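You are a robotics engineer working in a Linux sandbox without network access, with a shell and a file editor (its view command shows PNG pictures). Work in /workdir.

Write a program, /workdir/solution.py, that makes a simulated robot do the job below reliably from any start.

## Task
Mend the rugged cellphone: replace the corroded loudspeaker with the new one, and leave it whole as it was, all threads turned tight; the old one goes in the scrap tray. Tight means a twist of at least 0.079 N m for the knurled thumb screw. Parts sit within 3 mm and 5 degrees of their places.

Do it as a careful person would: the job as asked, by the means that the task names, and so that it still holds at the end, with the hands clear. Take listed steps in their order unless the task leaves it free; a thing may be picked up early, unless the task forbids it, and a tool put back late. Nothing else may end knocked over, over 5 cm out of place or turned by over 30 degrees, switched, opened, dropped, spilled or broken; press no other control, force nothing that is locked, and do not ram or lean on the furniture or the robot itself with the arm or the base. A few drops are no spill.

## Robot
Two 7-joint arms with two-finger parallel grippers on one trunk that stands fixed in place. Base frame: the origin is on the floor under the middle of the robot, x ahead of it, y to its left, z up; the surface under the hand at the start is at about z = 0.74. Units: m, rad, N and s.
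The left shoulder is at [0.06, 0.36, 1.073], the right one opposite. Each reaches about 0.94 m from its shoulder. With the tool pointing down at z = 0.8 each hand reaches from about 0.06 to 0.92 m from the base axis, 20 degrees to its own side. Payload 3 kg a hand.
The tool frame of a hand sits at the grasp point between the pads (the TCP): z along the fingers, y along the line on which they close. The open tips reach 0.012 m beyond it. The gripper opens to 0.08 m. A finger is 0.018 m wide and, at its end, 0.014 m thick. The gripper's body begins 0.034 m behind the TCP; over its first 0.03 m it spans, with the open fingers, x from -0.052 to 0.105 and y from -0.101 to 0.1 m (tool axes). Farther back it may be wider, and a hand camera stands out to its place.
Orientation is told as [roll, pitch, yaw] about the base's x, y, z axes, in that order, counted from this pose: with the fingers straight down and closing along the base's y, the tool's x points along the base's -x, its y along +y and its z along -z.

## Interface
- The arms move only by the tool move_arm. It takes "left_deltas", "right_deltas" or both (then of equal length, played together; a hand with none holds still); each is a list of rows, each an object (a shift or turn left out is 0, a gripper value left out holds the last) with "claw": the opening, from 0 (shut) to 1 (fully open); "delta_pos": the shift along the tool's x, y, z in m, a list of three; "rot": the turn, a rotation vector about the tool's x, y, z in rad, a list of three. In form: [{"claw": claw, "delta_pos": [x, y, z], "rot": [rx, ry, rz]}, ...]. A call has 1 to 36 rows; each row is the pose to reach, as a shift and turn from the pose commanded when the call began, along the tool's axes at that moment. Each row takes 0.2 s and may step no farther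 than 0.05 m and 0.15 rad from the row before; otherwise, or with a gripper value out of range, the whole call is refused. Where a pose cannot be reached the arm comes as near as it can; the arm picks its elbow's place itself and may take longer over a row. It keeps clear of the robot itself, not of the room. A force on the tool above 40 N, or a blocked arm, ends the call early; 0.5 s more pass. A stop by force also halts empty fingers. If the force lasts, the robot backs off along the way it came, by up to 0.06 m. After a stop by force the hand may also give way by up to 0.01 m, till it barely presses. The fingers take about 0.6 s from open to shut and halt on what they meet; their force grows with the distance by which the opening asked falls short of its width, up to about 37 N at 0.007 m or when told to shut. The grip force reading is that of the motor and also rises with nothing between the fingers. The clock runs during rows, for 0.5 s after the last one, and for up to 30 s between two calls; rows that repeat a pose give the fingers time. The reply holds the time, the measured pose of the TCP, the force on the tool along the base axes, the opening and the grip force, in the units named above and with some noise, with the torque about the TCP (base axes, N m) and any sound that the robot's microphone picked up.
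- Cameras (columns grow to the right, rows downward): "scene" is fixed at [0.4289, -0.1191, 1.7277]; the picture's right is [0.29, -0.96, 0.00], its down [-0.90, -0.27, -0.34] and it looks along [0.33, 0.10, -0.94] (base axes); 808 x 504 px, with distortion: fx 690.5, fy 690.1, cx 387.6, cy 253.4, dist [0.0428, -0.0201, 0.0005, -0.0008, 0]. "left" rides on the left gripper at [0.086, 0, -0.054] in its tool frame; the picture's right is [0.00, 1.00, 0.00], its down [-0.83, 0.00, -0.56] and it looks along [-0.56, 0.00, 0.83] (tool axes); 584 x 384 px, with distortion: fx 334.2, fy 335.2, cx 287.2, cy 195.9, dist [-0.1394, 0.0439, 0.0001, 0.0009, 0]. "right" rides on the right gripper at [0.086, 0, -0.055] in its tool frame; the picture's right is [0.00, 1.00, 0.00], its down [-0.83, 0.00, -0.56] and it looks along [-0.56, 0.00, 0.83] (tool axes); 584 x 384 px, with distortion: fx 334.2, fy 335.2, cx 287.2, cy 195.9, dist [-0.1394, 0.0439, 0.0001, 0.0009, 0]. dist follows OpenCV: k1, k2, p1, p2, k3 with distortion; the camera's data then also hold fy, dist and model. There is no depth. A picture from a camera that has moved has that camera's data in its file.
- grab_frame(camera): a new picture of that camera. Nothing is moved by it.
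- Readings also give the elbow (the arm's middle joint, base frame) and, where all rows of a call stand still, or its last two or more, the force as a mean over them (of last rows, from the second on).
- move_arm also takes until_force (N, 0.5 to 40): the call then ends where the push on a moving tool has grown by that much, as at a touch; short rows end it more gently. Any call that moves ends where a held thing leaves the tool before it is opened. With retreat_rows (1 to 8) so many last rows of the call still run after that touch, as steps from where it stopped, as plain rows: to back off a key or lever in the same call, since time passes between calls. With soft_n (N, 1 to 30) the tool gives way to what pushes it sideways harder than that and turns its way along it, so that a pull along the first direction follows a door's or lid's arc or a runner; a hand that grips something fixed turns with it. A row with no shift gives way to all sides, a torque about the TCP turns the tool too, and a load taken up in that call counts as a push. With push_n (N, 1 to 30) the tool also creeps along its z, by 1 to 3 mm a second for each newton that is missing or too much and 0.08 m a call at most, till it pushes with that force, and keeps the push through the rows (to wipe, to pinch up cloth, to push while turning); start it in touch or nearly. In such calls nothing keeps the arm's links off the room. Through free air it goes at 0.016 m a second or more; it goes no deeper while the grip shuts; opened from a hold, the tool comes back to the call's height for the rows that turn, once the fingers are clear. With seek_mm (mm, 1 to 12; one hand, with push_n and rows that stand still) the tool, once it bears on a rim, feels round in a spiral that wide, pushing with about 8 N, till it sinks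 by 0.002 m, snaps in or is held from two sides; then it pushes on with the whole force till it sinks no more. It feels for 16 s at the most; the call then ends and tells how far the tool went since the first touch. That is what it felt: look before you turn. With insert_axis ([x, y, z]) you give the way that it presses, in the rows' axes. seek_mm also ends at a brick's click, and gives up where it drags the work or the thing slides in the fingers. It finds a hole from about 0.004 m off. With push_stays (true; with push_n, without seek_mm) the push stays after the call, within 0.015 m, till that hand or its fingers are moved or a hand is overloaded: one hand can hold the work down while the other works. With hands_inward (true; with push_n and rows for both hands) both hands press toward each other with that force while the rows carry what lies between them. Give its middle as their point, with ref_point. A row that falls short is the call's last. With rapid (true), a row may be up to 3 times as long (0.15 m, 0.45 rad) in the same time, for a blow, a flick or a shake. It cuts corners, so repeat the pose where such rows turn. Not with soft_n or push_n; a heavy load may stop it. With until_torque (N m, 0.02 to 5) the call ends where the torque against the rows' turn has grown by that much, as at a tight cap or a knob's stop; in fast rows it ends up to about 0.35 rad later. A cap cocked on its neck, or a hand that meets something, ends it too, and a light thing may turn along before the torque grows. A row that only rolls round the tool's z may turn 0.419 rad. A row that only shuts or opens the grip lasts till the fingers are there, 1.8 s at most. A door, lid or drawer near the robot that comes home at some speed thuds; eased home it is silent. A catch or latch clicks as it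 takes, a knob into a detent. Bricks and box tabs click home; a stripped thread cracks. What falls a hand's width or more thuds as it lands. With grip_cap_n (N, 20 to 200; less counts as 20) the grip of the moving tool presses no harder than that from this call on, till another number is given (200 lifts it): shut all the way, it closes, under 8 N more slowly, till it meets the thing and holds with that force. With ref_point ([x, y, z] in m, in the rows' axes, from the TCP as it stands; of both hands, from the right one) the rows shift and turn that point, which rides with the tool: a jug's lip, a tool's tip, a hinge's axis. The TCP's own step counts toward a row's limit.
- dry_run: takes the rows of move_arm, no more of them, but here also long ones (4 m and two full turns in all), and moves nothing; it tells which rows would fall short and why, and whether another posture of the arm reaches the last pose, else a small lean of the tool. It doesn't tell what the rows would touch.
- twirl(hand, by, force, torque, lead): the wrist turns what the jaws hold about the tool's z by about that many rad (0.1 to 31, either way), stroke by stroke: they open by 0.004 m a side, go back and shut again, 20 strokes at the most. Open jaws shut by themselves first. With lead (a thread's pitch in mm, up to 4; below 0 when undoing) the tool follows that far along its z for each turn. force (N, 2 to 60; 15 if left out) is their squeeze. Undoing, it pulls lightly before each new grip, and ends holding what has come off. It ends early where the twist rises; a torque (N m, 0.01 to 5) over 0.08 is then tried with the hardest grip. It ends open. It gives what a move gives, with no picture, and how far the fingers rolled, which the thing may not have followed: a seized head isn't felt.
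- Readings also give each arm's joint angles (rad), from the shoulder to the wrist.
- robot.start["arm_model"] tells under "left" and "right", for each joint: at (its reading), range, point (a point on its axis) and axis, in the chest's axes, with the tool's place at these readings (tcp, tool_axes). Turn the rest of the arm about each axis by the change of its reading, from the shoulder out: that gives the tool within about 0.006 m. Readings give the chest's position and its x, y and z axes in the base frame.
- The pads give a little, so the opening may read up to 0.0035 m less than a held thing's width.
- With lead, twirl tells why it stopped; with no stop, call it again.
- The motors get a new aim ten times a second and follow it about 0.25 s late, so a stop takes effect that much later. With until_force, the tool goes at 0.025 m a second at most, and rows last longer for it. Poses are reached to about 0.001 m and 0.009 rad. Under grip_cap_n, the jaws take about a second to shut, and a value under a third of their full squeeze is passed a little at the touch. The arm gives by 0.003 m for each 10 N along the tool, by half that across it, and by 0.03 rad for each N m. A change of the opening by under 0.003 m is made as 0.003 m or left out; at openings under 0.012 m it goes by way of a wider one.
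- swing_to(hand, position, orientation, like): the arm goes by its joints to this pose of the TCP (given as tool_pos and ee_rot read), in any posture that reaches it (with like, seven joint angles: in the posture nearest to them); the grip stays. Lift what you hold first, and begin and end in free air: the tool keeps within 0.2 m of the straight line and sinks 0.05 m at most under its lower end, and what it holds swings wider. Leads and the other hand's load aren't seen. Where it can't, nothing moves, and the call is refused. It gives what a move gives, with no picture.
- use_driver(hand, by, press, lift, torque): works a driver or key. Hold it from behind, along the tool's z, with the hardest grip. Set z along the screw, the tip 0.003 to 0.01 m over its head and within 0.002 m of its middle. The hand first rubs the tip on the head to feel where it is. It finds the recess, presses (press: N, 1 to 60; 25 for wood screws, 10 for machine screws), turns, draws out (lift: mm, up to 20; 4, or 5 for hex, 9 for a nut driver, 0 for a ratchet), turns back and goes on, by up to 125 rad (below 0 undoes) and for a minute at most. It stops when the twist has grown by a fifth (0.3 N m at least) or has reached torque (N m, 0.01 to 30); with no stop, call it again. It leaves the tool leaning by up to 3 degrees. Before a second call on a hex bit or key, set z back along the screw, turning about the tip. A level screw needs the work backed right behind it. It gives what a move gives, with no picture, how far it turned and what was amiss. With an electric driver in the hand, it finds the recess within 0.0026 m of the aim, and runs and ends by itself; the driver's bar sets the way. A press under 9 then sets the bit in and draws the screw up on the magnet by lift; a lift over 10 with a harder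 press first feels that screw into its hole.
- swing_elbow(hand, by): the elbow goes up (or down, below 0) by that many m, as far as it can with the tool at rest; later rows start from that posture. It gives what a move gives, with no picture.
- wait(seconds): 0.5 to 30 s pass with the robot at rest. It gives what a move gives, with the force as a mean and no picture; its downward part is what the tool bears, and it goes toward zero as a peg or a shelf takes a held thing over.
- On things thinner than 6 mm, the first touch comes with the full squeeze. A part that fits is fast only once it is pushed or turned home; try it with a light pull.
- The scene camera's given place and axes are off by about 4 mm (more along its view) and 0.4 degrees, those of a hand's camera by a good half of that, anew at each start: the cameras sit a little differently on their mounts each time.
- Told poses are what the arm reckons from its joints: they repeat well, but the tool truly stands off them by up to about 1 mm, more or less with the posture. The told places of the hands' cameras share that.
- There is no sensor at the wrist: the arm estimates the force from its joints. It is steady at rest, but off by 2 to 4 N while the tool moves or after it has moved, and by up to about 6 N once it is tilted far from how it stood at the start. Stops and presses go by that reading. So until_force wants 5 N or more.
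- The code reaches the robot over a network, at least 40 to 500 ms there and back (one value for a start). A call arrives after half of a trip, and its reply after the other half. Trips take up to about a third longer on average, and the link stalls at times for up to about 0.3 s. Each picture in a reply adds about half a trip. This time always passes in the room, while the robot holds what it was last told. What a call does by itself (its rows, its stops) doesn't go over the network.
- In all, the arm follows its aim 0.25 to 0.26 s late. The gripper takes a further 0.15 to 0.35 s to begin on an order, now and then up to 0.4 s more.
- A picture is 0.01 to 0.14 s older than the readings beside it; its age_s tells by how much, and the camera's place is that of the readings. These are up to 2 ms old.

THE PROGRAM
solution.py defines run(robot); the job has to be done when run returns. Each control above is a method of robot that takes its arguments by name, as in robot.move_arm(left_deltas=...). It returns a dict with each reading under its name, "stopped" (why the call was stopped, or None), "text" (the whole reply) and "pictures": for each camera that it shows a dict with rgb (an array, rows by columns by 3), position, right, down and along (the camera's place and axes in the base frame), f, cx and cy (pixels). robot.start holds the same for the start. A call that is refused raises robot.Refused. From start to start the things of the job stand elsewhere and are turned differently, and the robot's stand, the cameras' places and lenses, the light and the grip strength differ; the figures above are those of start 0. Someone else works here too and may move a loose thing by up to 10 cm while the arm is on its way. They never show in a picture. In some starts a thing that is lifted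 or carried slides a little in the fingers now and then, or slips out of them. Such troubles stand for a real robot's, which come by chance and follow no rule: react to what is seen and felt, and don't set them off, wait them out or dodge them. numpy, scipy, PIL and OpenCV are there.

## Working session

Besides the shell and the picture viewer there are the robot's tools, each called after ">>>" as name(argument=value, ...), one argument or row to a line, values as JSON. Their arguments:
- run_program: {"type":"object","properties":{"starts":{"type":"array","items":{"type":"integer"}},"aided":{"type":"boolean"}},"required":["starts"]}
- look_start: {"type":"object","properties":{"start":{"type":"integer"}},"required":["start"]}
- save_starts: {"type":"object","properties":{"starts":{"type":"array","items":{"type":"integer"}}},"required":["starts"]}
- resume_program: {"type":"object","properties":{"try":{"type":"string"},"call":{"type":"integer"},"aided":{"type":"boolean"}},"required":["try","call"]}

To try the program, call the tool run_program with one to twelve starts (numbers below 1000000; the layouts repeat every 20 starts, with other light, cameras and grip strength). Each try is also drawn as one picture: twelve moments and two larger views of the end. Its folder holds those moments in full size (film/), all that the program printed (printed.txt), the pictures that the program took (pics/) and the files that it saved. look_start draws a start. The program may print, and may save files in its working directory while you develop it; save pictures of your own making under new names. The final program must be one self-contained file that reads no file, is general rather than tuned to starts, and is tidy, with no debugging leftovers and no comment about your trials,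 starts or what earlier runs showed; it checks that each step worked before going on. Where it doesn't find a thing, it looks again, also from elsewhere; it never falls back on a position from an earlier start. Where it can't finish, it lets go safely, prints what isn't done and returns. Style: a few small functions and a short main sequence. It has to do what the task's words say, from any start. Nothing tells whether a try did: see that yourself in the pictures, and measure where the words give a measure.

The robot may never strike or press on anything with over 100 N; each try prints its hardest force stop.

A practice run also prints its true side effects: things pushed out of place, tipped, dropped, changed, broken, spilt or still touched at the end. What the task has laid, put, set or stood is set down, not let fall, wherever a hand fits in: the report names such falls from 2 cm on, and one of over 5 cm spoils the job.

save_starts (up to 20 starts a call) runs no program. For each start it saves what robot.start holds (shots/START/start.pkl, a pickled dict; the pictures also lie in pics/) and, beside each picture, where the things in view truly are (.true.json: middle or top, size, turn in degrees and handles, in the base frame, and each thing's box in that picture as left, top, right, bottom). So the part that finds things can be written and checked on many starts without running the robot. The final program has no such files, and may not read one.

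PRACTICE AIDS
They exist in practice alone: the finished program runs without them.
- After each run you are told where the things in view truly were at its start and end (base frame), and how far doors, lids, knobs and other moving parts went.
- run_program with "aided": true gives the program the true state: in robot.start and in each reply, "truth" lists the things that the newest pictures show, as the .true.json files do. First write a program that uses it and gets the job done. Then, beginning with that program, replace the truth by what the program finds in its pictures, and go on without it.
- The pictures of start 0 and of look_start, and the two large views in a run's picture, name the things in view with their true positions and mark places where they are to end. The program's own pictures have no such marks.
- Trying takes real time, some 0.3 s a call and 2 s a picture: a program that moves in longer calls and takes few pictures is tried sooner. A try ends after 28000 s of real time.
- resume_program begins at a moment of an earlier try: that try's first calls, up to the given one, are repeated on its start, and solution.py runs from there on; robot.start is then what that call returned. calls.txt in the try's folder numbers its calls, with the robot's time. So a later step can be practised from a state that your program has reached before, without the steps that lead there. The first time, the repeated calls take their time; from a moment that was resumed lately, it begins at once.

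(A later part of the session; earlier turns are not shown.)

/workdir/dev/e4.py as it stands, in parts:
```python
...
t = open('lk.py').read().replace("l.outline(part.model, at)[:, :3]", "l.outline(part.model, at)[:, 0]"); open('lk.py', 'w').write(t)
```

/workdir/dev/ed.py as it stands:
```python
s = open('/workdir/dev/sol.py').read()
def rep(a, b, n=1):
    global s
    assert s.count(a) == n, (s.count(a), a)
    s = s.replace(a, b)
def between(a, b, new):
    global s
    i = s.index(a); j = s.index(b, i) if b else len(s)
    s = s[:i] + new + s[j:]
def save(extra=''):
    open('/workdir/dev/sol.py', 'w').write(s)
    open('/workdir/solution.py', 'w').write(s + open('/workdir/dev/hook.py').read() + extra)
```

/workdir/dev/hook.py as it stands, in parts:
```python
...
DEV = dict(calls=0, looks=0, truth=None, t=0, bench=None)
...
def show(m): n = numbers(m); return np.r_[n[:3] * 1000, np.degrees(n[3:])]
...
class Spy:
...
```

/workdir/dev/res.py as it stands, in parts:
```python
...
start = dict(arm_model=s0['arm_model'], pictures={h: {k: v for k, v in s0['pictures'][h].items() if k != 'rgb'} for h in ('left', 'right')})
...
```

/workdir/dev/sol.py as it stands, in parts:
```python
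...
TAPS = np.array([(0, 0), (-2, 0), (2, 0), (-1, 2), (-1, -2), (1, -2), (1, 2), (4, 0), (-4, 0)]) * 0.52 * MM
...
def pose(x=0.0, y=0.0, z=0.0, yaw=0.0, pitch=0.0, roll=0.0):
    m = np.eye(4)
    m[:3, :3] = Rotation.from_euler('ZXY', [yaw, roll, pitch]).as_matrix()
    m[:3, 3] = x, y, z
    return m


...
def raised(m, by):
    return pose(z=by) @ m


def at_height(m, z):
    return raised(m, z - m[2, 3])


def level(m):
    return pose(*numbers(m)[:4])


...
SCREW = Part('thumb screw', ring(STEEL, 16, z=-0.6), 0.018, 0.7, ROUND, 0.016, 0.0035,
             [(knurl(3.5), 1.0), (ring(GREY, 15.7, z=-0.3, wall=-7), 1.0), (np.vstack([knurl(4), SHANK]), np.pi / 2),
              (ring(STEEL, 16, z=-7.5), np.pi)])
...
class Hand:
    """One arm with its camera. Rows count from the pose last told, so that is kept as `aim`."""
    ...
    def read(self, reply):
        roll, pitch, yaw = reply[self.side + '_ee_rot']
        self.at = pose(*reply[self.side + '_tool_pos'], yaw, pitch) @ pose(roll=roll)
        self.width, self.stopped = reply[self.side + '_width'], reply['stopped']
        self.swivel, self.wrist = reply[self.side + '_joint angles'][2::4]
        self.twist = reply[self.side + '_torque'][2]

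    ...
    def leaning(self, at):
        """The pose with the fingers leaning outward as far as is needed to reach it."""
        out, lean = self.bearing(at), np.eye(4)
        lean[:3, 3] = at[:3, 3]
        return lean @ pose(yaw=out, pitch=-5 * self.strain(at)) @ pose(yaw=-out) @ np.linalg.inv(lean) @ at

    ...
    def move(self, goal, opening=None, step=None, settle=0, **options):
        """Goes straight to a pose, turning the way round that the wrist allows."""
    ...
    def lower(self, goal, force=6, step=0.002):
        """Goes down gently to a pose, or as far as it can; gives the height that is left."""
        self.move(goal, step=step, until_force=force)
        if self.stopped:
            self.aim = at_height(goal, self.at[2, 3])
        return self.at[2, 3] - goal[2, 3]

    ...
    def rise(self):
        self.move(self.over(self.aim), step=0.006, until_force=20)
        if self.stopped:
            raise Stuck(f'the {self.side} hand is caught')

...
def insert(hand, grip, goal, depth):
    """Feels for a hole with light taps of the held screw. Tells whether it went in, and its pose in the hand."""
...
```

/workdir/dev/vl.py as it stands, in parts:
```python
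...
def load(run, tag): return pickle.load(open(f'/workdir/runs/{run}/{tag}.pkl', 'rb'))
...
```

View /workdir/runs/044_start114/film.png

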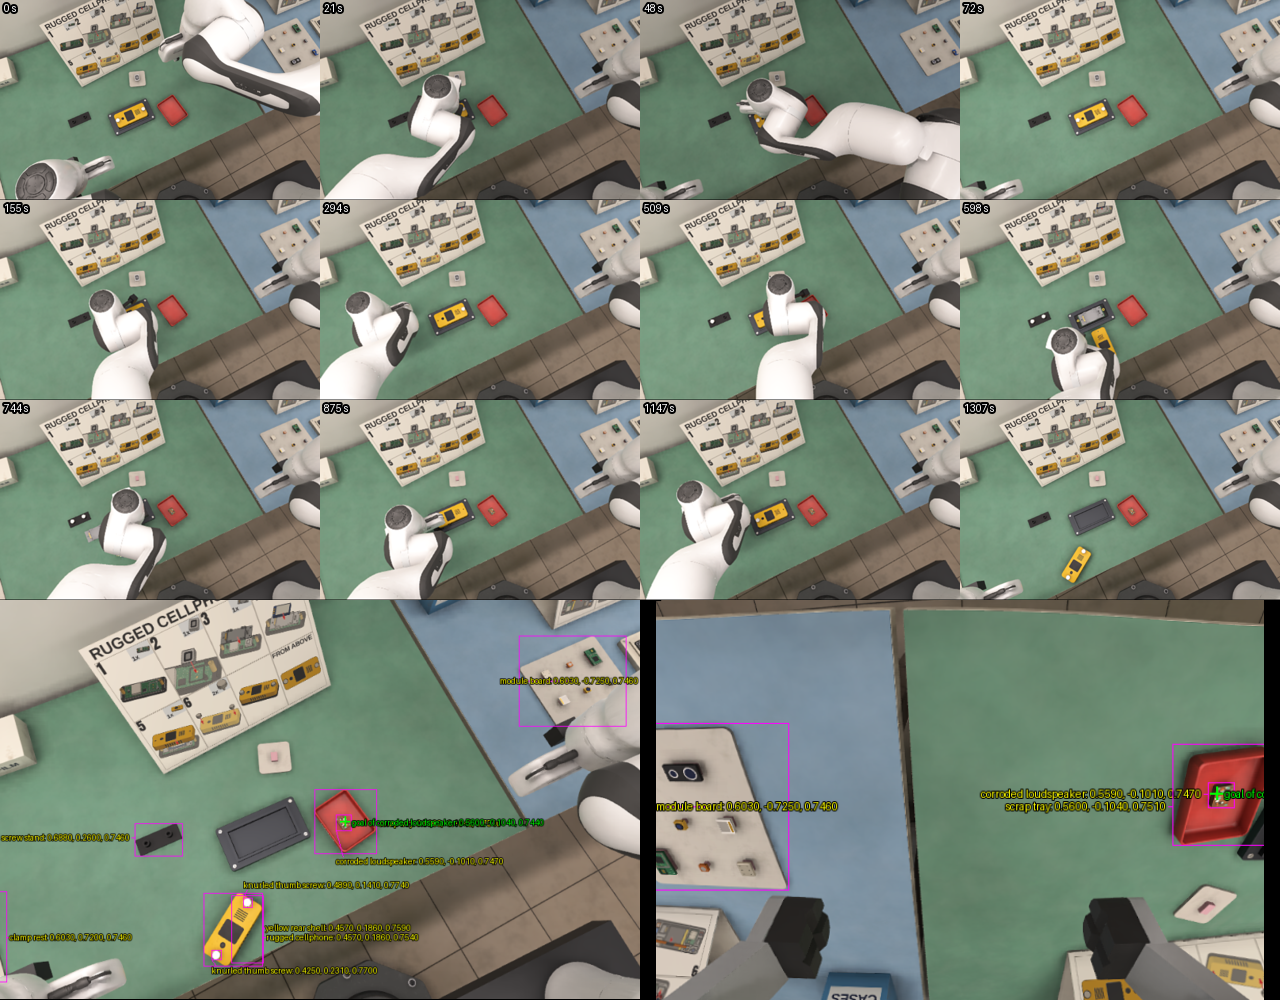

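View /workdir/runs/044_start118/film.png

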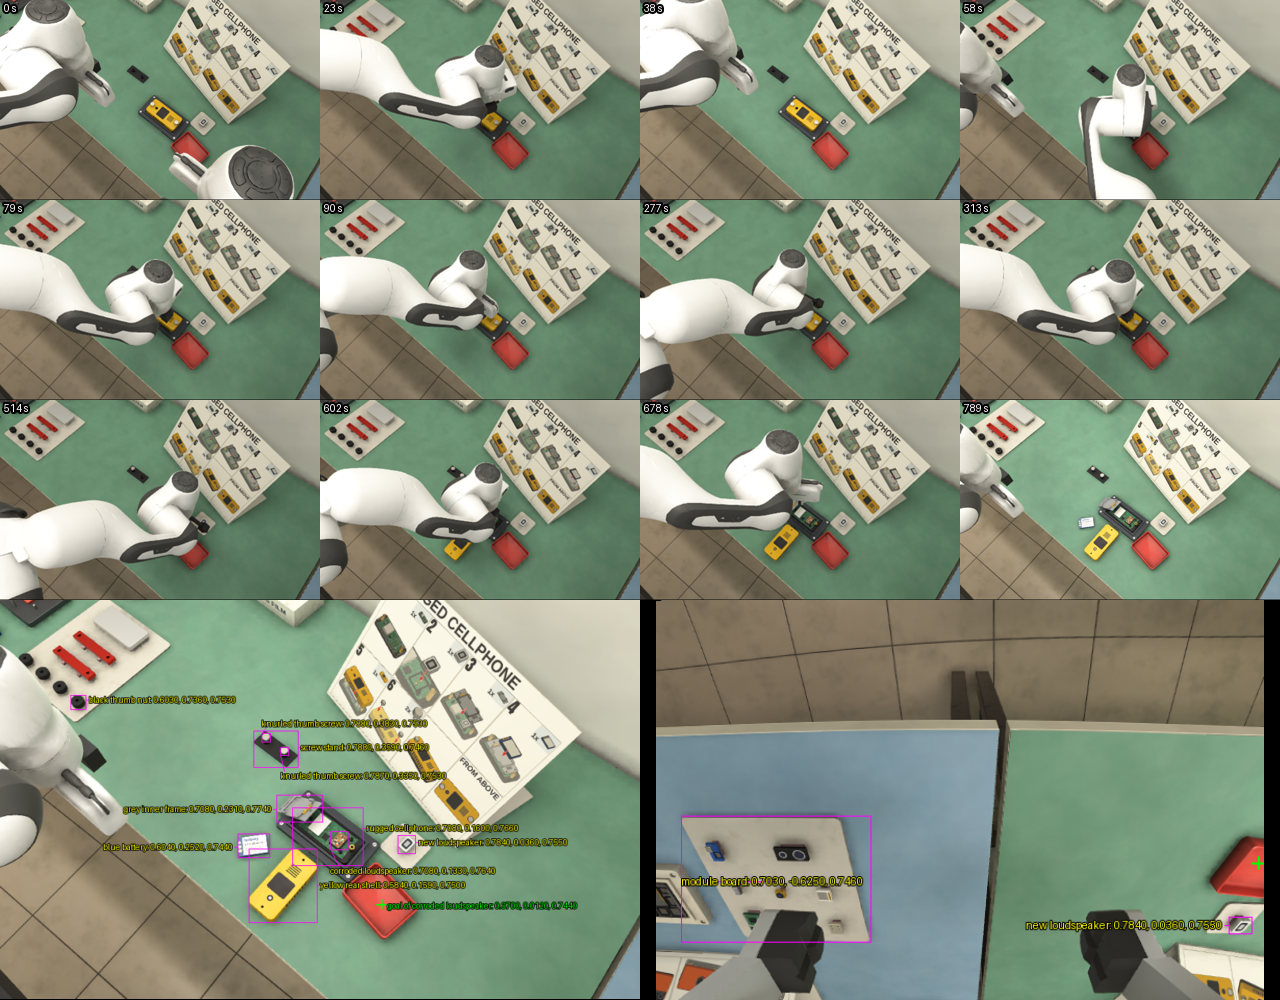

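```bash
cd /workdir/runs; ls 044_start114 044_start114/pics | head -20; ls 044_start114/pics | tail -5; sed -n 395,482p 044_start114/calls.txt | cut -c1-200
```

```text
044_start114:
calls.txt
film
film.png
pics
printed.txt
solution.py

044_start114/pics:
000_left.json
000_left.png
000_right.json
000_right.png
000_scene.json
000_scene.png
003_left.json
003_left.png
006_left.json
006_left.png
008_left.json
504_left.png
506_left.json
506_left.png
508_left.json
508_left.png
395 1121.0 s swing_elbow
396 1125.4 s move_arm
397 1125.5 s grab_frame
398 1126.9 s move_arm
399 1127.0 s grab_frame
400 1130.6 s move_arm
401 1130.6 s grab_frame
402 1132.1 s move_arm
403 1132.1 s grab_frame
404 1136.0 s move_arm
405 1136.0 s grab_frame
406 1137.5 s move_arm
407 1137.5 s grab_frame
408 1139.1 s move_arm
409 1143.8 s move_arm
410 1145.0 s move_arm
411 1147.4 s move_arm
412 1151.2 s move_arm
413 1151.2 s grab_frame
414 1156.6 s move_arm
415 1158.0 s move_arm
416 1160.2 s move_arm
417 1160.9 s move_arm
418 1161.7 s move_arm
419 1162.7 s move_arm
420 1164.8 s move_arm
421 1165.5 s move_arm
422 1166.3 s move_arm
423 1167.2 s move_arm
424 1168.8 s move_arm
425 1169.6 s move_arm
426 1170.3 s move_arm
427 1171.3 s move_arm
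428 1173.4 s move_arm
429 1174.2 s move_arm
430 1175.0 s move_arm
431 1175.9 s move_arm
432 1177.8 s move_arm
433 1178.6 s move_arm
434 1179.3 s move_arm
435 1180.3 s move_arm
436 1182.2 s move_arm
437 1182.9 s move_arm
438 1183.7 s move_arm
439 1184.7 s move_arm
440 1186.8 s move_arm
441 1187.5 s move_arm
442 1188.3 s move_arm
443 1189.3 s move_arm
444 1191.1 s move_arm
445 1191.9 s move_arm
446 1192.6 s move_arm
447 1193.6 s move_arm
448 1195.7 s move_arm
449 1196.4 s move_arm
450 1197.2 s move_arm
451 1202.2 s move_arm
452 1202.2 s grab_frame
453 1208.0 s move_arm
454 1209.5 s move_arm
455 1209.6 s grab_frame
456 1212.2 s move_arm
457 1212.2 s grab_frame
458 1214.8 s move_arm
459 1214.9 s grab_frame
460 1226.0 s move_arm
461 1226.1 s grab_frame
462 1228.7 s move_arm
463 1228.7 s grab_frame
464 1231.3 s move_arm
465 1231.4 s grab_frame
466 1246.6 s move_arm
467 1247.4 s move_arm
468 1247.5 s grab_frame
469 1250.7 s move_arm
470 1250.7 s grab_frame
471 1253.9 s move_arm
472 1254.0 s grab_frame
473 1275.0 s move_arm
474 1280.6 s move_arm
475 1286.2 s move_arm
476 1291.8 s move_arm
477 1297.3 s move_arm
478 1301.3 s move_arm
479 1302.3 s move_arm
480 1303.6 s move_arm
481 1304.4 s move_arm
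482 1306.7 s move_arm
```

```bash
cd /workdir/dev; python3 -c "
from ed import *
save()"; ls ../runs/044_start114/pics | grep png | tail -22 | tr '\n' ' '; ls ../runs/044_start118/pics | grep png | tail -32 | tr '\n' ' '
```

```text
350_left.png 357_left.png 359_left.png 361_left.png 363_left.png 431_left.png 433_left.png 435_left.png 437_left.png 439_left.png 441_left.png 448_left.png 487_left.png 491_left.png 493_left.png 495_left.png 497_left.png 499_left.png 501_left.png 504_left.png 506_left.png 508_left.png 142_left.png 151_left.png 158_left.png 160_left.png 162_left.png 164_left.png 166_left.png 175_left.png 181_left.png 183_left.png 185_left.png 187_left.png 190_left.png 201_left.png 203_left.png 205_left.png 208_left.png 210_left.png 212_left.png 214_left.png 216_left.png 218_left.png 221_left.png 223_left.png 225_left.png 227_left.png 231_left.png 233_left.png 235_left.png 238_left.png 240_left.png 242_left.png 
```

>>> run_program(
  starts=[114,118,115],
  aided=true,
)

```text
start 114: the program ran to its end; ended at 1476 s after 533 calls; force stops 0; side effects: none; picture: runs/045_start114/film.png
truly, at the start (base frame, m): new loudspeaker middle [0.753, -0.029, 0.755], turned -109.0 degrees; yellow rear shell middle [0.608, 0.06, 0.771], turned -90.0 degrees; knurled thumb screw middle [0.608, 0.115, 0.782], turned -90.0 degrees; knurled thumb screw middle [0.608, 0.005, 0.782], turned -90.0 degrees; scrap tray top [0.56, -0.104, 0.744], turned -170.0 degrees; scrap tray middle [0.56, -0.104, 0.751], turned -170.0 degrees; rugged cellphone middle [0.608, 0.06, 0.766], turned -90.0 degrees; screw stand middle [0.688, 0.26, 0.746], turned -90.0 degrees; spare part rest middle [0.753, -0.029, 0.746], turned -109.0 degrees; leaflet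 middle [0.934, 0.002, 0.873], turned -84.0 degrees
truly, at the end (base frame, m): yellow rear shell middle [0.608, 0.06, 0.771], turned -90.0 degrees; knurled thumb screw middle [0.608, 0.115, 0.782], turned -125.0 degrees; knurled thumb screw middle [0.608, 0.005, 0.782], turned -145.0 degrees; corroded loudspeaker middle [0.559, -0.104, 0.747], turned -80.0 degrees; scrap tray top [0.56, -0.104, 0.744], turned -170.0 degrees; screw stand middle [0.688, 0.261, 0.746], turned -90.0 degrees; scrap tray middle [0.56, -0.104, 0.751], turned -170.0 degrees; clamp rest middle [0.603, 0.72, 0.746], turned -90.0 degrees; module board middle [0.603, -0.725, 0.746], turned -90.0 degrees; rugged cellphone middle [0.608, 0.06, 0.766], turned -90.0 degrees
calls 533 looks 117 t 1475.9

start 118: the program ran to its end; ended at 1588 s after 540 calls; force stops 0; side effects: none; picture: runs/045_start118/film.png
truly, at the start (base frame, m): new loudspeaker middle [0.784, 0.036, 0.755], turned -95.0 degrees; yellow rear shell middle [0.708, 0.16, 0.771], turned -90.0 degrees; knurled thumb screw middle [0.708, 0.215, 0.782], turned -90.0 degrees; knurled thumb screw middle [0.708, 0.105, 0.782], turned -90.0 degrees; scrap tray top [0.67, 0.012, 0.744], turned 80.0 degrees; rugged cellphone middle [0.708, 0.16, 0.766], turned -90.0 degrees; scrap tray middle [0.67, 0.012, 0.751], turned 80.0 degrees; screw stand middle [0.788, 0.36, 0.746], turned -90.0 degrees
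truly, at the end (base frame, m): yellow rear shell middle [0.708, 0.16, 0.771], turned -90.0 degrees; knurled thumb screw middle [0.708, 0.215, 0.782], turned -142.0 degrees; knurled thumb screw middle [0.708, 0.105, 0.782], turned -138.0 degrees; corroded loudspeaker middle [0.67, 0.012, 0.747], turned -10.0 degrees; scrap tray top [0.67, 0.012, 0.744], turned 80.0 degrees; module board middle [0.703, -0.625, 0.746], turned -90.0 degrees; screw stand middle [0.788, 0.36, 0.746], turned -91.0 degrees; rugged cellphone middle [0.708, 0.16, 0.766], turned -90.0 degrees; black thumb nut middle [0.603, 0.736, 0.753], turned -90.0 degrees
calls 540 looks 123 t 1588.1

start 115: the program ran to its end; ended at 1932 s after 604 calls; force stops 0; side effects: none; picture: runs/045_start115/film.png
truly, at the start (base frame, m): new loudspeaker middle [0.72, 0.048, 0.755], turned -85.0 degrees; yellow rear shell middle [0.658, 0.21, 0.771], turned -90.0 degrees; knurled thumb screw middle [0.658, 0.265, 0.782], turned -90.0 degrees; knurled thumb screw middle [0.658, 0.155, 0.782], turned -90.0 degrees; scrap tray top [0.613, 0.042, 0.744], turned -98.0 degrees; rugged cellphone middle [0.658, 0.21, 0.766], turned -90.0 degrees; screw stand middle [0.738, 0.41, 0.746], turned -90.0 degrees; scrap tray middle [0.613, 0.042, 0.751], turned -98.0 degrees
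truly, at the end (base frame, m): yellow rear shell middle [0.658, 0.21, 0.771], turned -90.0 degrees; knurled thumb screw middle [0.658, 0.265, 0.782], turned 58.0 degrees; knurled thumb screw middle [0.658, 0.155, 0.782], turned -139.0 degrees; corroded loudspeaker middle [0.613, 0.043, 0.747], turned -8.0 degrees; scrap tray top [0.613, 0.042, 0.744], turned -98.0 degrees; rugged cellphone middle [0.658, 0.21, 0.766], turned -90.0 degrees; module board middle [0.653, -0.575, 0.746], turned -90.0 degrees; screw stand middle [0.738, 0.409, 0.746], turned -91.0 degrees
calls 604 looks 129 t 1931.7
```

```bash
cd /workdir/dev; python3 sm.py 045
```

```text
045_start114 g36 |0 |1 ok1.8 |2 ok1.5x4 |3 ok0.4 |4 HELD@165:1.0[0.7,-0.1,3.1,0.0,-0.6,-0.0] ok-0.6 |5 ok0.1 |6 ok0.2 low@223:loudspeaker=0.54 |7 seek[0.1,1.3,-1.8] ok-0.2 |8 SLIP@265 any(z778,t8) ok0.2 |9 HELD@311:1.0[0.5,-0.1,3.3,-0.1,-0.1,-0.1] ok-0.6 |10 HELD@335:0.62[-0.6,0.1,3.5,0.1,1.5,0.5] ok0.5 |11 ok0.3 t05 t05 t06 t06 t11 t09 t09 t08 t09 t13 t11 t17 t1 t09 t08 t1 |12 ok0.5 t05 t07 t03 t14 t12 t07 t13 t14 t08 t11 t1 t06 t06 t17 t12 t12
045_start115 g30 |0 |1 ok2.6x5 low@97:screw=0.71 |2 ok1.6 |3 HELD@146:0.93[0.3,-0.1,4.0,0.1,-0.1,-0.0] ok0.2 |4 HELD@169:1.0[1.1,-0.0,3.2,-0.0,-0.6,0.0] ok0.2 |5 ok0.5 |6 ok-0.1 |7 ok1.3 |8 ok-0.1 |9 SLIP@288 any(z744,t0) HELD@312:0.99[0.4,-0.1,3.5,-0.0,-0.3,-0.1] ok-0.2 |10 ok0.1 |11 SLIP@357 any(z748,t90) any(z748,t90) tumble@384 any(z748,t90) tumble@402 any(z746,t58) HELD@419:1.0[1.5,-0.0,0.1,-0.0,-0.0,0.0] ok-0.6x3 t08 t01 t37 t15 t13 t06 t06 t04 t12 t1 t08 t09 t04 t08 t13 t1 t13 |12 ok0.2 t08 t04 t06 t13 t16 t05 t08 t06 t11 t07 t11 t1 t09 t07 t07 t08
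045_start118 g42 |0 |1 ok3.2 |2 ok1.2 |3 HELD@128:0.92[-0.2,-0.1,4.0,0.2,-0.5,0.2] ok0.2 |4 HELD@151:1.0[1.0,-0.1,3.1,0.1,-0.4,-0.1] ok-1.0 |5 ok0.6 |6 ok-0.4 low@207:loudspeaker=0.5 |7 ok0.7 seek[-1.4,0.5,0.2] ok0.9 |8 ok-0.1 |9 SLIP@295 any(z744,t0) HELD@319:1.0[0.4,-0.0,3.5,-0.1,-0.4,-0.2] seek[-1.7,-1.2,0.0] ok-0.7 |10 HELD@344:0.88[-0.1,0.0,4.0,-0.1,-0.3,0.0] ok0.3 |11 ok0.2 t17 t07 t04 t06 t14 t06 t22 t1 t07 t11 t04 t1 t1 t1 t07 t08 |12 ok0.2 t05 t08 t09 t1 t07 t13 t09 t08 t12 t08 t1 t12 t1 t14 t09 t02
```

```bash
cd /workdir/dev; cat > pv.py <<'EOF'
import sys, cv2, numpy as np, json
def sheet(run, names, cols=3, scale=0.8, out='/workdir/dev/a.png'):
    ims=[]
    for n in names:
        i=cv2.resize(cv2.imread(f'/workdir/runs/{run}/pics/{n}.png'),None,fx=scale,fy=scale,interpolation=cv2.INTER_AREA); cv2.putText(i,n,(4,14),0,0.5,(255,0,255),1); ims.append(i)
    while len(ims)%cols: ims.append(0*ims[0])
    cv2.imwrite(out,np.vstack([np.hstack(ims[i:i+cols]) for i in range(0,len(ims),cols)]))
if __name__=='__main__': sheet(sys.argv[1],[a+'_left' for a in sys.argv[3:]],out='/workdir/dev/'+sys.argv[2]+'.png')
EOF
python3 pv.py 044_start114 a 441 448 487 491 493 495; python3 pv.py 044_start118 b 187 190 201 203 205 208 210 216 218; cat ../runs/044_start114/pics/448_left.json; sed -n 160,216p ../runs/044_start118/calls.txt | tr '\n' ';'
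```

```text
{"position": [0.5016, 0.1899, 0.865], "right": [0.0044, 1.0, 0.003], "down": [0.8273, -0.0053, 0.5618], "along": [0.5618, -0.0, -0.8273], "f": 334.2, "cx": 287.2, "cy": 195.9, "fy": 335.2, "dist": [-0.1394, 0.0439, 0.0001, 0.0009, 0], "model": "radial", "age_s": 0.069}160 628.7 s move_arm;161 628.9 s grab_frame;162 632.9 s move_arm;163 633.1 s grab_frame;164 634.7 s move_arm;165 634.9 s grab_frame;166 636.6 s move_arm;167 640.1 s move_arm;168 642.3 s move_arm;169 643.6 s move_arm;170 649.3 s move_arm;171 653.0 s move_arm;172 655.5 s move_arm;173 656.8 s move_arm;174 658.4 s swing_elbow;175 661.3 s move_arm;176 661.5 s grab_frame;177 663.9 s move_arm;178 664.0 s grab_frame;179 666.2 s move_arm;180 666.4 s grab_frame;181 677.8 s move_arm;182 678.0 s grab_frame;183 680.2 s move_arm;184 680.4 s grab_frame;185 682.8 s move_arm;186 683.0 s grab_frame;187 697.5 s move_arm;188 697.7 s grab_frame;189 699.8 s move_arm;190 700.0 s grab_frame;191 702.4 s move_arm;192 702.6 s grab_frame;193 718.4 s move_arm;194 718.6 s grab_frame;195 721.0 s move_arm;196 721.2 s grab_frame;197 723.5 s move_arm;198 723.7 s grab_frame;199 738.4 s move_arm;200 738.5 s grab_frame;201 740.0 s swing_elbow;202 745.7 s move_arm;203 748.0 s move_arm;204 748.2 s grab_frame;205 750.6 s move_arm;206 750.8 s grab_frame;207 753.1 s move_arm;208 753.3 s grab_frame;209 768.5 s move_arm;210 768.6 s grab_frame;211 771.0 s move_arm;212 771.2 s grab_frame;213 773.4 s move_arm;214 773.6 s grab_frame;215 787.7 s move_arm;216 789.4 s move_arm;
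```

View /workdir/dev/a.png

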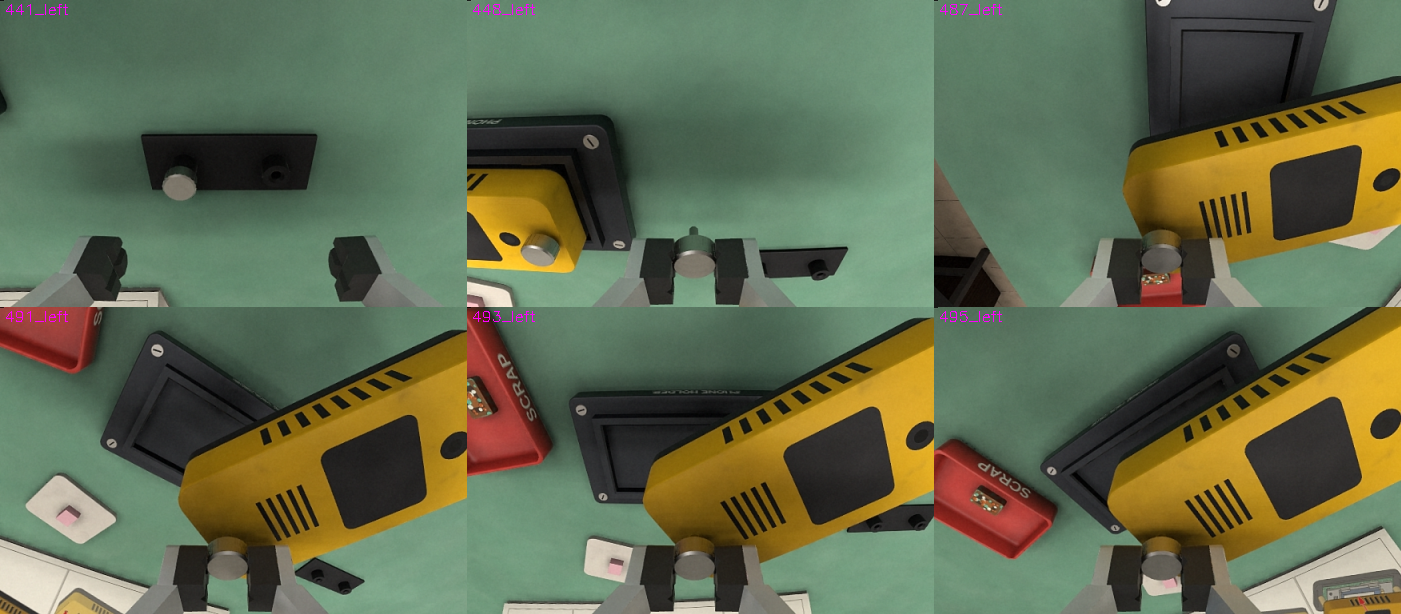

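View /workdir/dev/b.png

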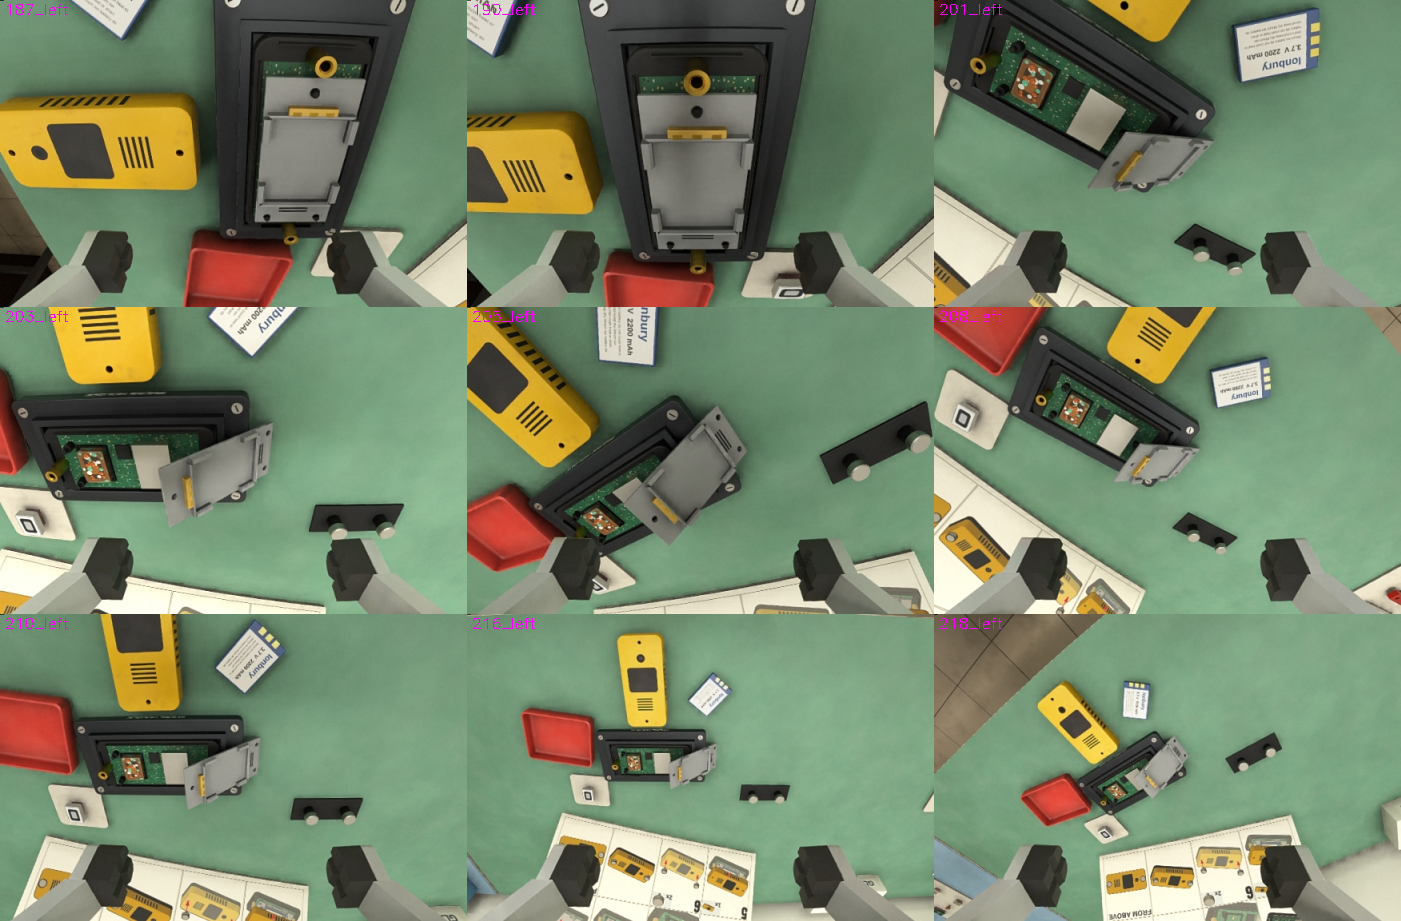

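```bash
cd /workdir/dev; cat res.py; cat > x7.py <<'EOF'

def run(robot):
    r = Spy(robot); r.start = {**robot.start, 'pictures': {'left': robot.grab_frame(camera='left')['pictures']['left']}}
    if 'arm_model' not in r.start: r.start['arm_model'] = ARM
    hand = Hand(r, 'left'); hand.load = SCREW
    def peek(tag):
        p = r.grab_frame(camera='left')
        T = {t['name'][:14] + str(round(t['centre'][1], 1)): (np.round(np.array(t['centre']) * 1000).astype(int).tolist(), t['yaw'], t['tilt']) for t in DEV['truth'] if 'centre' in t and ('shell' in t['name'] or 'thumb' in t['name'] and t['centre'][1] < 0.05)}
        print(tag, show(hand.at), T)
    peek('start')
    grip = pose(z=-0.0035); goal = at_height(level(hand.at), 0.7952); depth = 0.0038
    for x, y in TAPS:
        down = hand.leaning(goal @ pose(x, y) @ np.linalg.inv(grip))
        hand.move(at_height(down, hand.aim[2, 3]))
        hand.lower(raised(down, depth + 0.001))
        sunk = depth + 0.005 - hand.lower(raised(down, -0.005), step=0.001)
        peek(f'down {sunk * 1000:.1f}')
        hand.move(raised(hand.aim, max(sunk, 0) + 0.004))
        peek('up')
    hand.rise(); peek('risen')
EOF
python3 - <<'EOF'
import pickle,sys
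sys.path.insert(0,'/workdir/dev')
from ed import *
import glob
st=pickle.load(open(sorted(glob.glob('/workdir/shots/*/start.pkl'))[0],'rb'))
save(f"\nARM = {st['arm_model']!r}\n"+open('/workdir/dev/x7.py').read())
EOF
```

```text
"""res.py RUN STEP [LAST] [extra.py]: make solution.py for resume_program"""
import sys, pickle, base64
run, k = sys.argv[1], sys.argv[2]
raw = open(f'/workdir/runs/{run}/state{k}.pkl', 'rb').read(); st = pickle.loads(raw)
s0 = pickle.load(open('/workdir/shots/0/start.pkl', 'rb'))
start = dict(arm_model=s0['arm_model'], pictures={h: {k: v for k, v in s0['pictures'][h].items() if k != 'rgb'} for h in ('left', 'right')})
out = open('/workdir/dev/sol.py').read() + open('/workdir/dev/hook.py').read()
out += f"\nRESUME = {base64.b64encode(raw)!r}\nSTART = {base64.b64encode(pickle.dumps(start))!r}\n"
for a in sys.argv[3:]: out += open(a).read() if a.endswith('.py') else f'LAST = {a}\n'
open('/workdir/solution.py', 'w').write(out); print('resume', run, 'call', st['calls'])
```

>>> resume_program(
  try="044_start114",
  call=414,
  aided=true,
)

```text
start 114: the program ran to its end; ended at 1200 s after 58 calls; force stops 0; side effects: rugged screw is still touched; picture: runs/046_start114/film.png
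truly, at the start (base frame, m): new loudspeaker middle [0.753, -0.029, 0.755], turned -109.0 degrees; yellow rear shell middle [0.608, 0.06, 0.771], turned -90.0 degrees; knurled thumb screw middle [0.608, 0.115, 0.782], turned -90.0 degrees; knurled thumb screw middle [0.608, 0.005, 0.782], turned -90.0 degrees; scrap tray top [0.56, -0.104, 0.744], turned -170.0 degrees; scrap tray middle [0.56, -0.104, 0.751], turned -170.0 degrees; rugged cellphone middle [0.608, 0.06, 0.766], turned -90.0 degrees; screw stand middle [0.688, 0.26, 0.746], turned -90.0 degrees; spare part rest middle [0.753, -0.029, 0.746], turned -109.0 degrees; leaflet middle [0.934, 0.002, 0.873], turned -84.0 degrees
truly, at the end (base frame, m): yellow rear shell middle [0.607, 0.06, 0.78], turned -90.0 degrees; knurled thumb screw middle [0.606, 0.115, 0.79], turned -151.0 degrees; knurled thumb screw middle [0.605, 0.005, 0.796], turned -79.0 degrees; corroded loudspeaker middle [0.559, -0.101, 0.747], turned -80.0 degrees; scrap tray top [0.56, -0.104, 0.744], turned -170.0 degrees; rugged cellphone middle [0.607, 0.06, 0.774], turned -90.0 degrees; scrap tray middle [0.56, -0.104, 0.751], turned -170.0 degrees; spare part rest middle [0.753, -0.029, 0.746], turned -109.0 degrees; screw stand middle [0.688, 0.26, 0.746], turned -90.0 degrees; leaflet middle [0.934, 0.002, 0.873], turned -84.0 degrees; module board middle [0.603, -0.725, 0.746], turned -90.0 degrees
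r sh0.1': ([608, 60, 775], -90.0, 1), 'knurled thumb 0.0': ([608, 5, 791], -79.0, 0)}
down 1.4 [608.0   5.4 801.1  -0.3   0.0  -0.3] {'yellow rear sh0.1': ([608, 60, 771], -90.0, 0), 'knurled thumb 0.0': ([608, 5, 787], -79.0, 0)}
up [607.3   5.8 806.1  -0.3   0.2  -0.5] {'yellow rear sh0.1': ([607, 61, 775], -90.0, 2), 'knurled thumb 0.0': ([607, 6, 791], -79.0, 2)}
down 1.1 [608.8   5.4 801.4  -0.3  -0.2  -0.2] {'yellow rear sh0.1': ([608, 60, 771], -90.0, 0), 'knurled thumb 0.0': ([608, 5, 787], -79.0, 0)}
up [608.6   5.3 805.7  -0.3  -0.1  -0.5] {'yellow rear sh0.1': ([608, 60, 775], -90.0, 0), 'knurled thumb 0.0': ([608, 5, 791], -79.0, 0)}
down 0.9 [608.0   5.4 801.6  -0.3  -0.3  -0.4] {'yellow rear sh0.1': ([608, 60, 771], -90.0, 0), 'knurled thumb 0.0': ([608, 5, 787], -79.0, 0)}
up [607.6   6.2 805.3  -0.3  -0.2  -0.7] {'yellow rear sh0.1': ([607, 61, 773], -90.0, 2), 'knurled thumb 0.0': ([607, 6, 790], -79.0, 2)}
down 0.9 [608.1   4.7 801.6  -0.3  -0.2  -0.3] {'yellow rear sh0.1': ([608, 60, 771], -90.0, 0), 'knurled thumb 0.0': ([608, 5, 787], -79.0, 0)}
up [607.2   5.1 805.3  -0.3  -0.2  -0.5] {'yellow rear sh0.1': ([607, 60, 774], -90.0, 2), 'knurled thumb 0.0': ([607, 5, 790], -79.0, 2)}
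down 0.8 [608.6   4.6 801.7  -0.3  -0.1  -0.2] {'yellow rear sh0.1': ([608, 60, 771], -90.0, 0), 'knurled thumb 0.0': ([608, 5, 787], -79.0, 0)}
up [608.4   4.8 805.4  -0.3  -0.2  -0.5] {'yellow rear sh0.1': ([608, 60, 775], -90.0, 0), 'knurled thumb 0.0': ([608, 5, 790], -79.0, 0)}
down 0.8 [608.8   5.5 801.7  -0.3  -0.2  -0.3] {'yellow rear sh0.1': ([608, 60, 771], -90.0, 0), 'knurled thumb 0.0': ([608, 5, 787], -79.0, 0)}
up [608.5   6.2 805.3  -0.2  -0.1  -0.7] {'yellow rear sh0.1': ([608, 61, 773], -90.0, 2), 'knurled thumb 0.0': ([608, 6, 790], -79.0, 2)}
down 0.7 [608.9   5.3 801.8  -0.3  -0.2  -0.2] {'yellow rear sh0.1': ([608, 60, 771], -90.0, 0), 'knurled thumb 0.0': ([608, 5, 787], -79.0, 0)}
up [610.3   6.0 805.0  -0.2   0.0  -0.6] {'yellow rear sh0.1': ([609, 61, 773], -90.0, 2), 'knurled thumb 0.0': ([609, 6, 790], -79.0, 2)}
down 1.1 [608.0   5.1 801.4  -0.3  -0.3  -0.4] {'yellow rear sh0.1': ([608, 60, 771], -91.0, 0), 'knurled thumb 0.0': ([608, 5, 787], -79.0, 0)}
up [605.4   6.0 805.5  -0.3  -0.2  -0.5] {'yellow rear sh0.1': ([607, 61, 774], -90.0, 4), 'knurled thumb 0.0': ([605, 6, 791], -79.0, 4)}
risen [605.4   5.5 810.6  -0.3  -0.1  -0.5] {'yellow rear sh0.1': ([606, 60, 780], -90.0, 4), 'knurled thumb 0.0': ([605, 5, 796], -79.0, 4)}
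```

```bash
cd /workdir/dev; head -5 ../runs/046_start114/printed.txt; head -12 ../runs/046_start114/log.txt | cut -c1-220
```

```text
start [608.1   5.8 811.5  -0.3   0.0   0.2] {'yellow rear sh0.1': ([608, 60, 771], -91.0, 0), 'knurled thumb 0.0': ([608, 6, 797], -80.0, 2)}
down 1.3 [608.4   5.2 801.2  -0.3   0.2  -0.3] {'yellow rear sh0.1': ([608, 60, 771], -90.0, 0), 'knurled thumb 0.0': ([608, 5, 787], -80.0, 0)}
up [608.1   5.2 805.5  -0.3   0.2  -0.5] {'yellow rear sh0.1': ([608, 60, 775], -90.0, 1), 'knurled thumb 0.0': ([608, 5, 791], -79.0, 0)}
down 1.4 [608.0   5.4 801.1  -0.3   0.0  -0.3] {'yellow rear sh0.1': ([608, 60, 771], -90.0, 0), 'knurled thumb 0.0': ([608, 5, 787], -79.0, 0)}
up [607.3   5.8 806.1  -0.3   0.2  -0.5] {'yellow rear sh0.1': ([607, 61, 775], -90.0, 2), 'knurled thumb 0.0': ([607, 6, 791], -79.0, 2)}
   2  1157.6     move_ l 1  [607.9   5.6 811.6  -0.3   0.2  -0.3] J [37 39 -4  5 30] F [-1.7  0.5  1.4] Tz -0.21 w 0.0144 g 35.0  
   3  1159.1     move_ l 5 {'until_force': 6} [607.9   5.1 803.6  -0.3   0.2  -0.3] J [37 40 -4  5 30] F [-0.9  0.0  1.8] Tz -0.1 w 0.0144 g 35.0  
   4  1161.1     move_ l 10 {'until_force': 6} [608.4   5.2 801.2  -0.3   0.2  -0.3] J [36 40 -4  5 30] F [0.5 0.5 2.3] Tz -0.08 w 0.0144 g 35.0 STOP 
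   6  1161.9     move_ l 1  [608.1   5.2 805.5  -0.3   0.2  -0.5] J [36 39 -4  5 29] F [-0.6  0.5  0.4] Tz -0.21 w 0.0144 g 35.1  
   8  1162.8     move_ l 1  [607.8   5.7 806.2  -0.3   0.0  -0.5] J [36 39 -4  5 30] F [0.5 0.7 0.3] Tz -0.22 w 0.0144 g 34.6  
   9  1163.8     move_ l 2 {'until_force': 6} [607.5   5.6 803.0  -0.3   0.2  -0.2] J [37 40 -4  5 30] F [ 0.3 -0.1  1.0] Tz -0.17 w 0.0144 g 35.1  
  10  1165.8     move_ l 10 {'until_force': 6} [608.0   5.4 801.1  -0.3   0.0  -0.3] J [37 40 -4  5 30] F [ 1.9 -2.0  1.6] Tz -0.15 w 0.0144 g 34.7 STOP 
  12  1166.6     move_ l 1  [607.3   5.8 806.1  -0.3   0.2  -0.5] J [36 39 -4  5 30] F [ 0.3  0.1 -1.1] Tz -0.19 w 0.0144 g 34.8  
  14  1167.5     move_ l 1  [608.1   5.7 806.1  -0.3   0.4  -0.5] J [36 39 -4  5 29] F [-3.1  0.7  0.2] Tz -0.16 w 0.0144 g 35.4  
  15  1168.5     move_ l 2 {'until_force': 6} [608.4   5.3 803.6  -0.3   0.2  -0.4] J [36 40 -4  5 29] F [-1.8  1.0  0.3] Tz -0.12 w 0.0144 g 35.2  
  16  1170.4     move_ l 10 {'until_force': 6} [608.8   5.4 801.4  -0.3  -0.2  -0.2] J [37 40 -4  4 30] F [-2.2  1.2  1.9] Tz -0.09 w 0.0144 g 35.0 STOP 
  18  1171.2     move_ l 1  [608.6   5.3 805.7  -0.3  -0.1  -0.5] J [36 39 -4  5 30] F [-1.7  1.8 -1.4] Tz -0.28 w 0.0144 g 35.2  
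```

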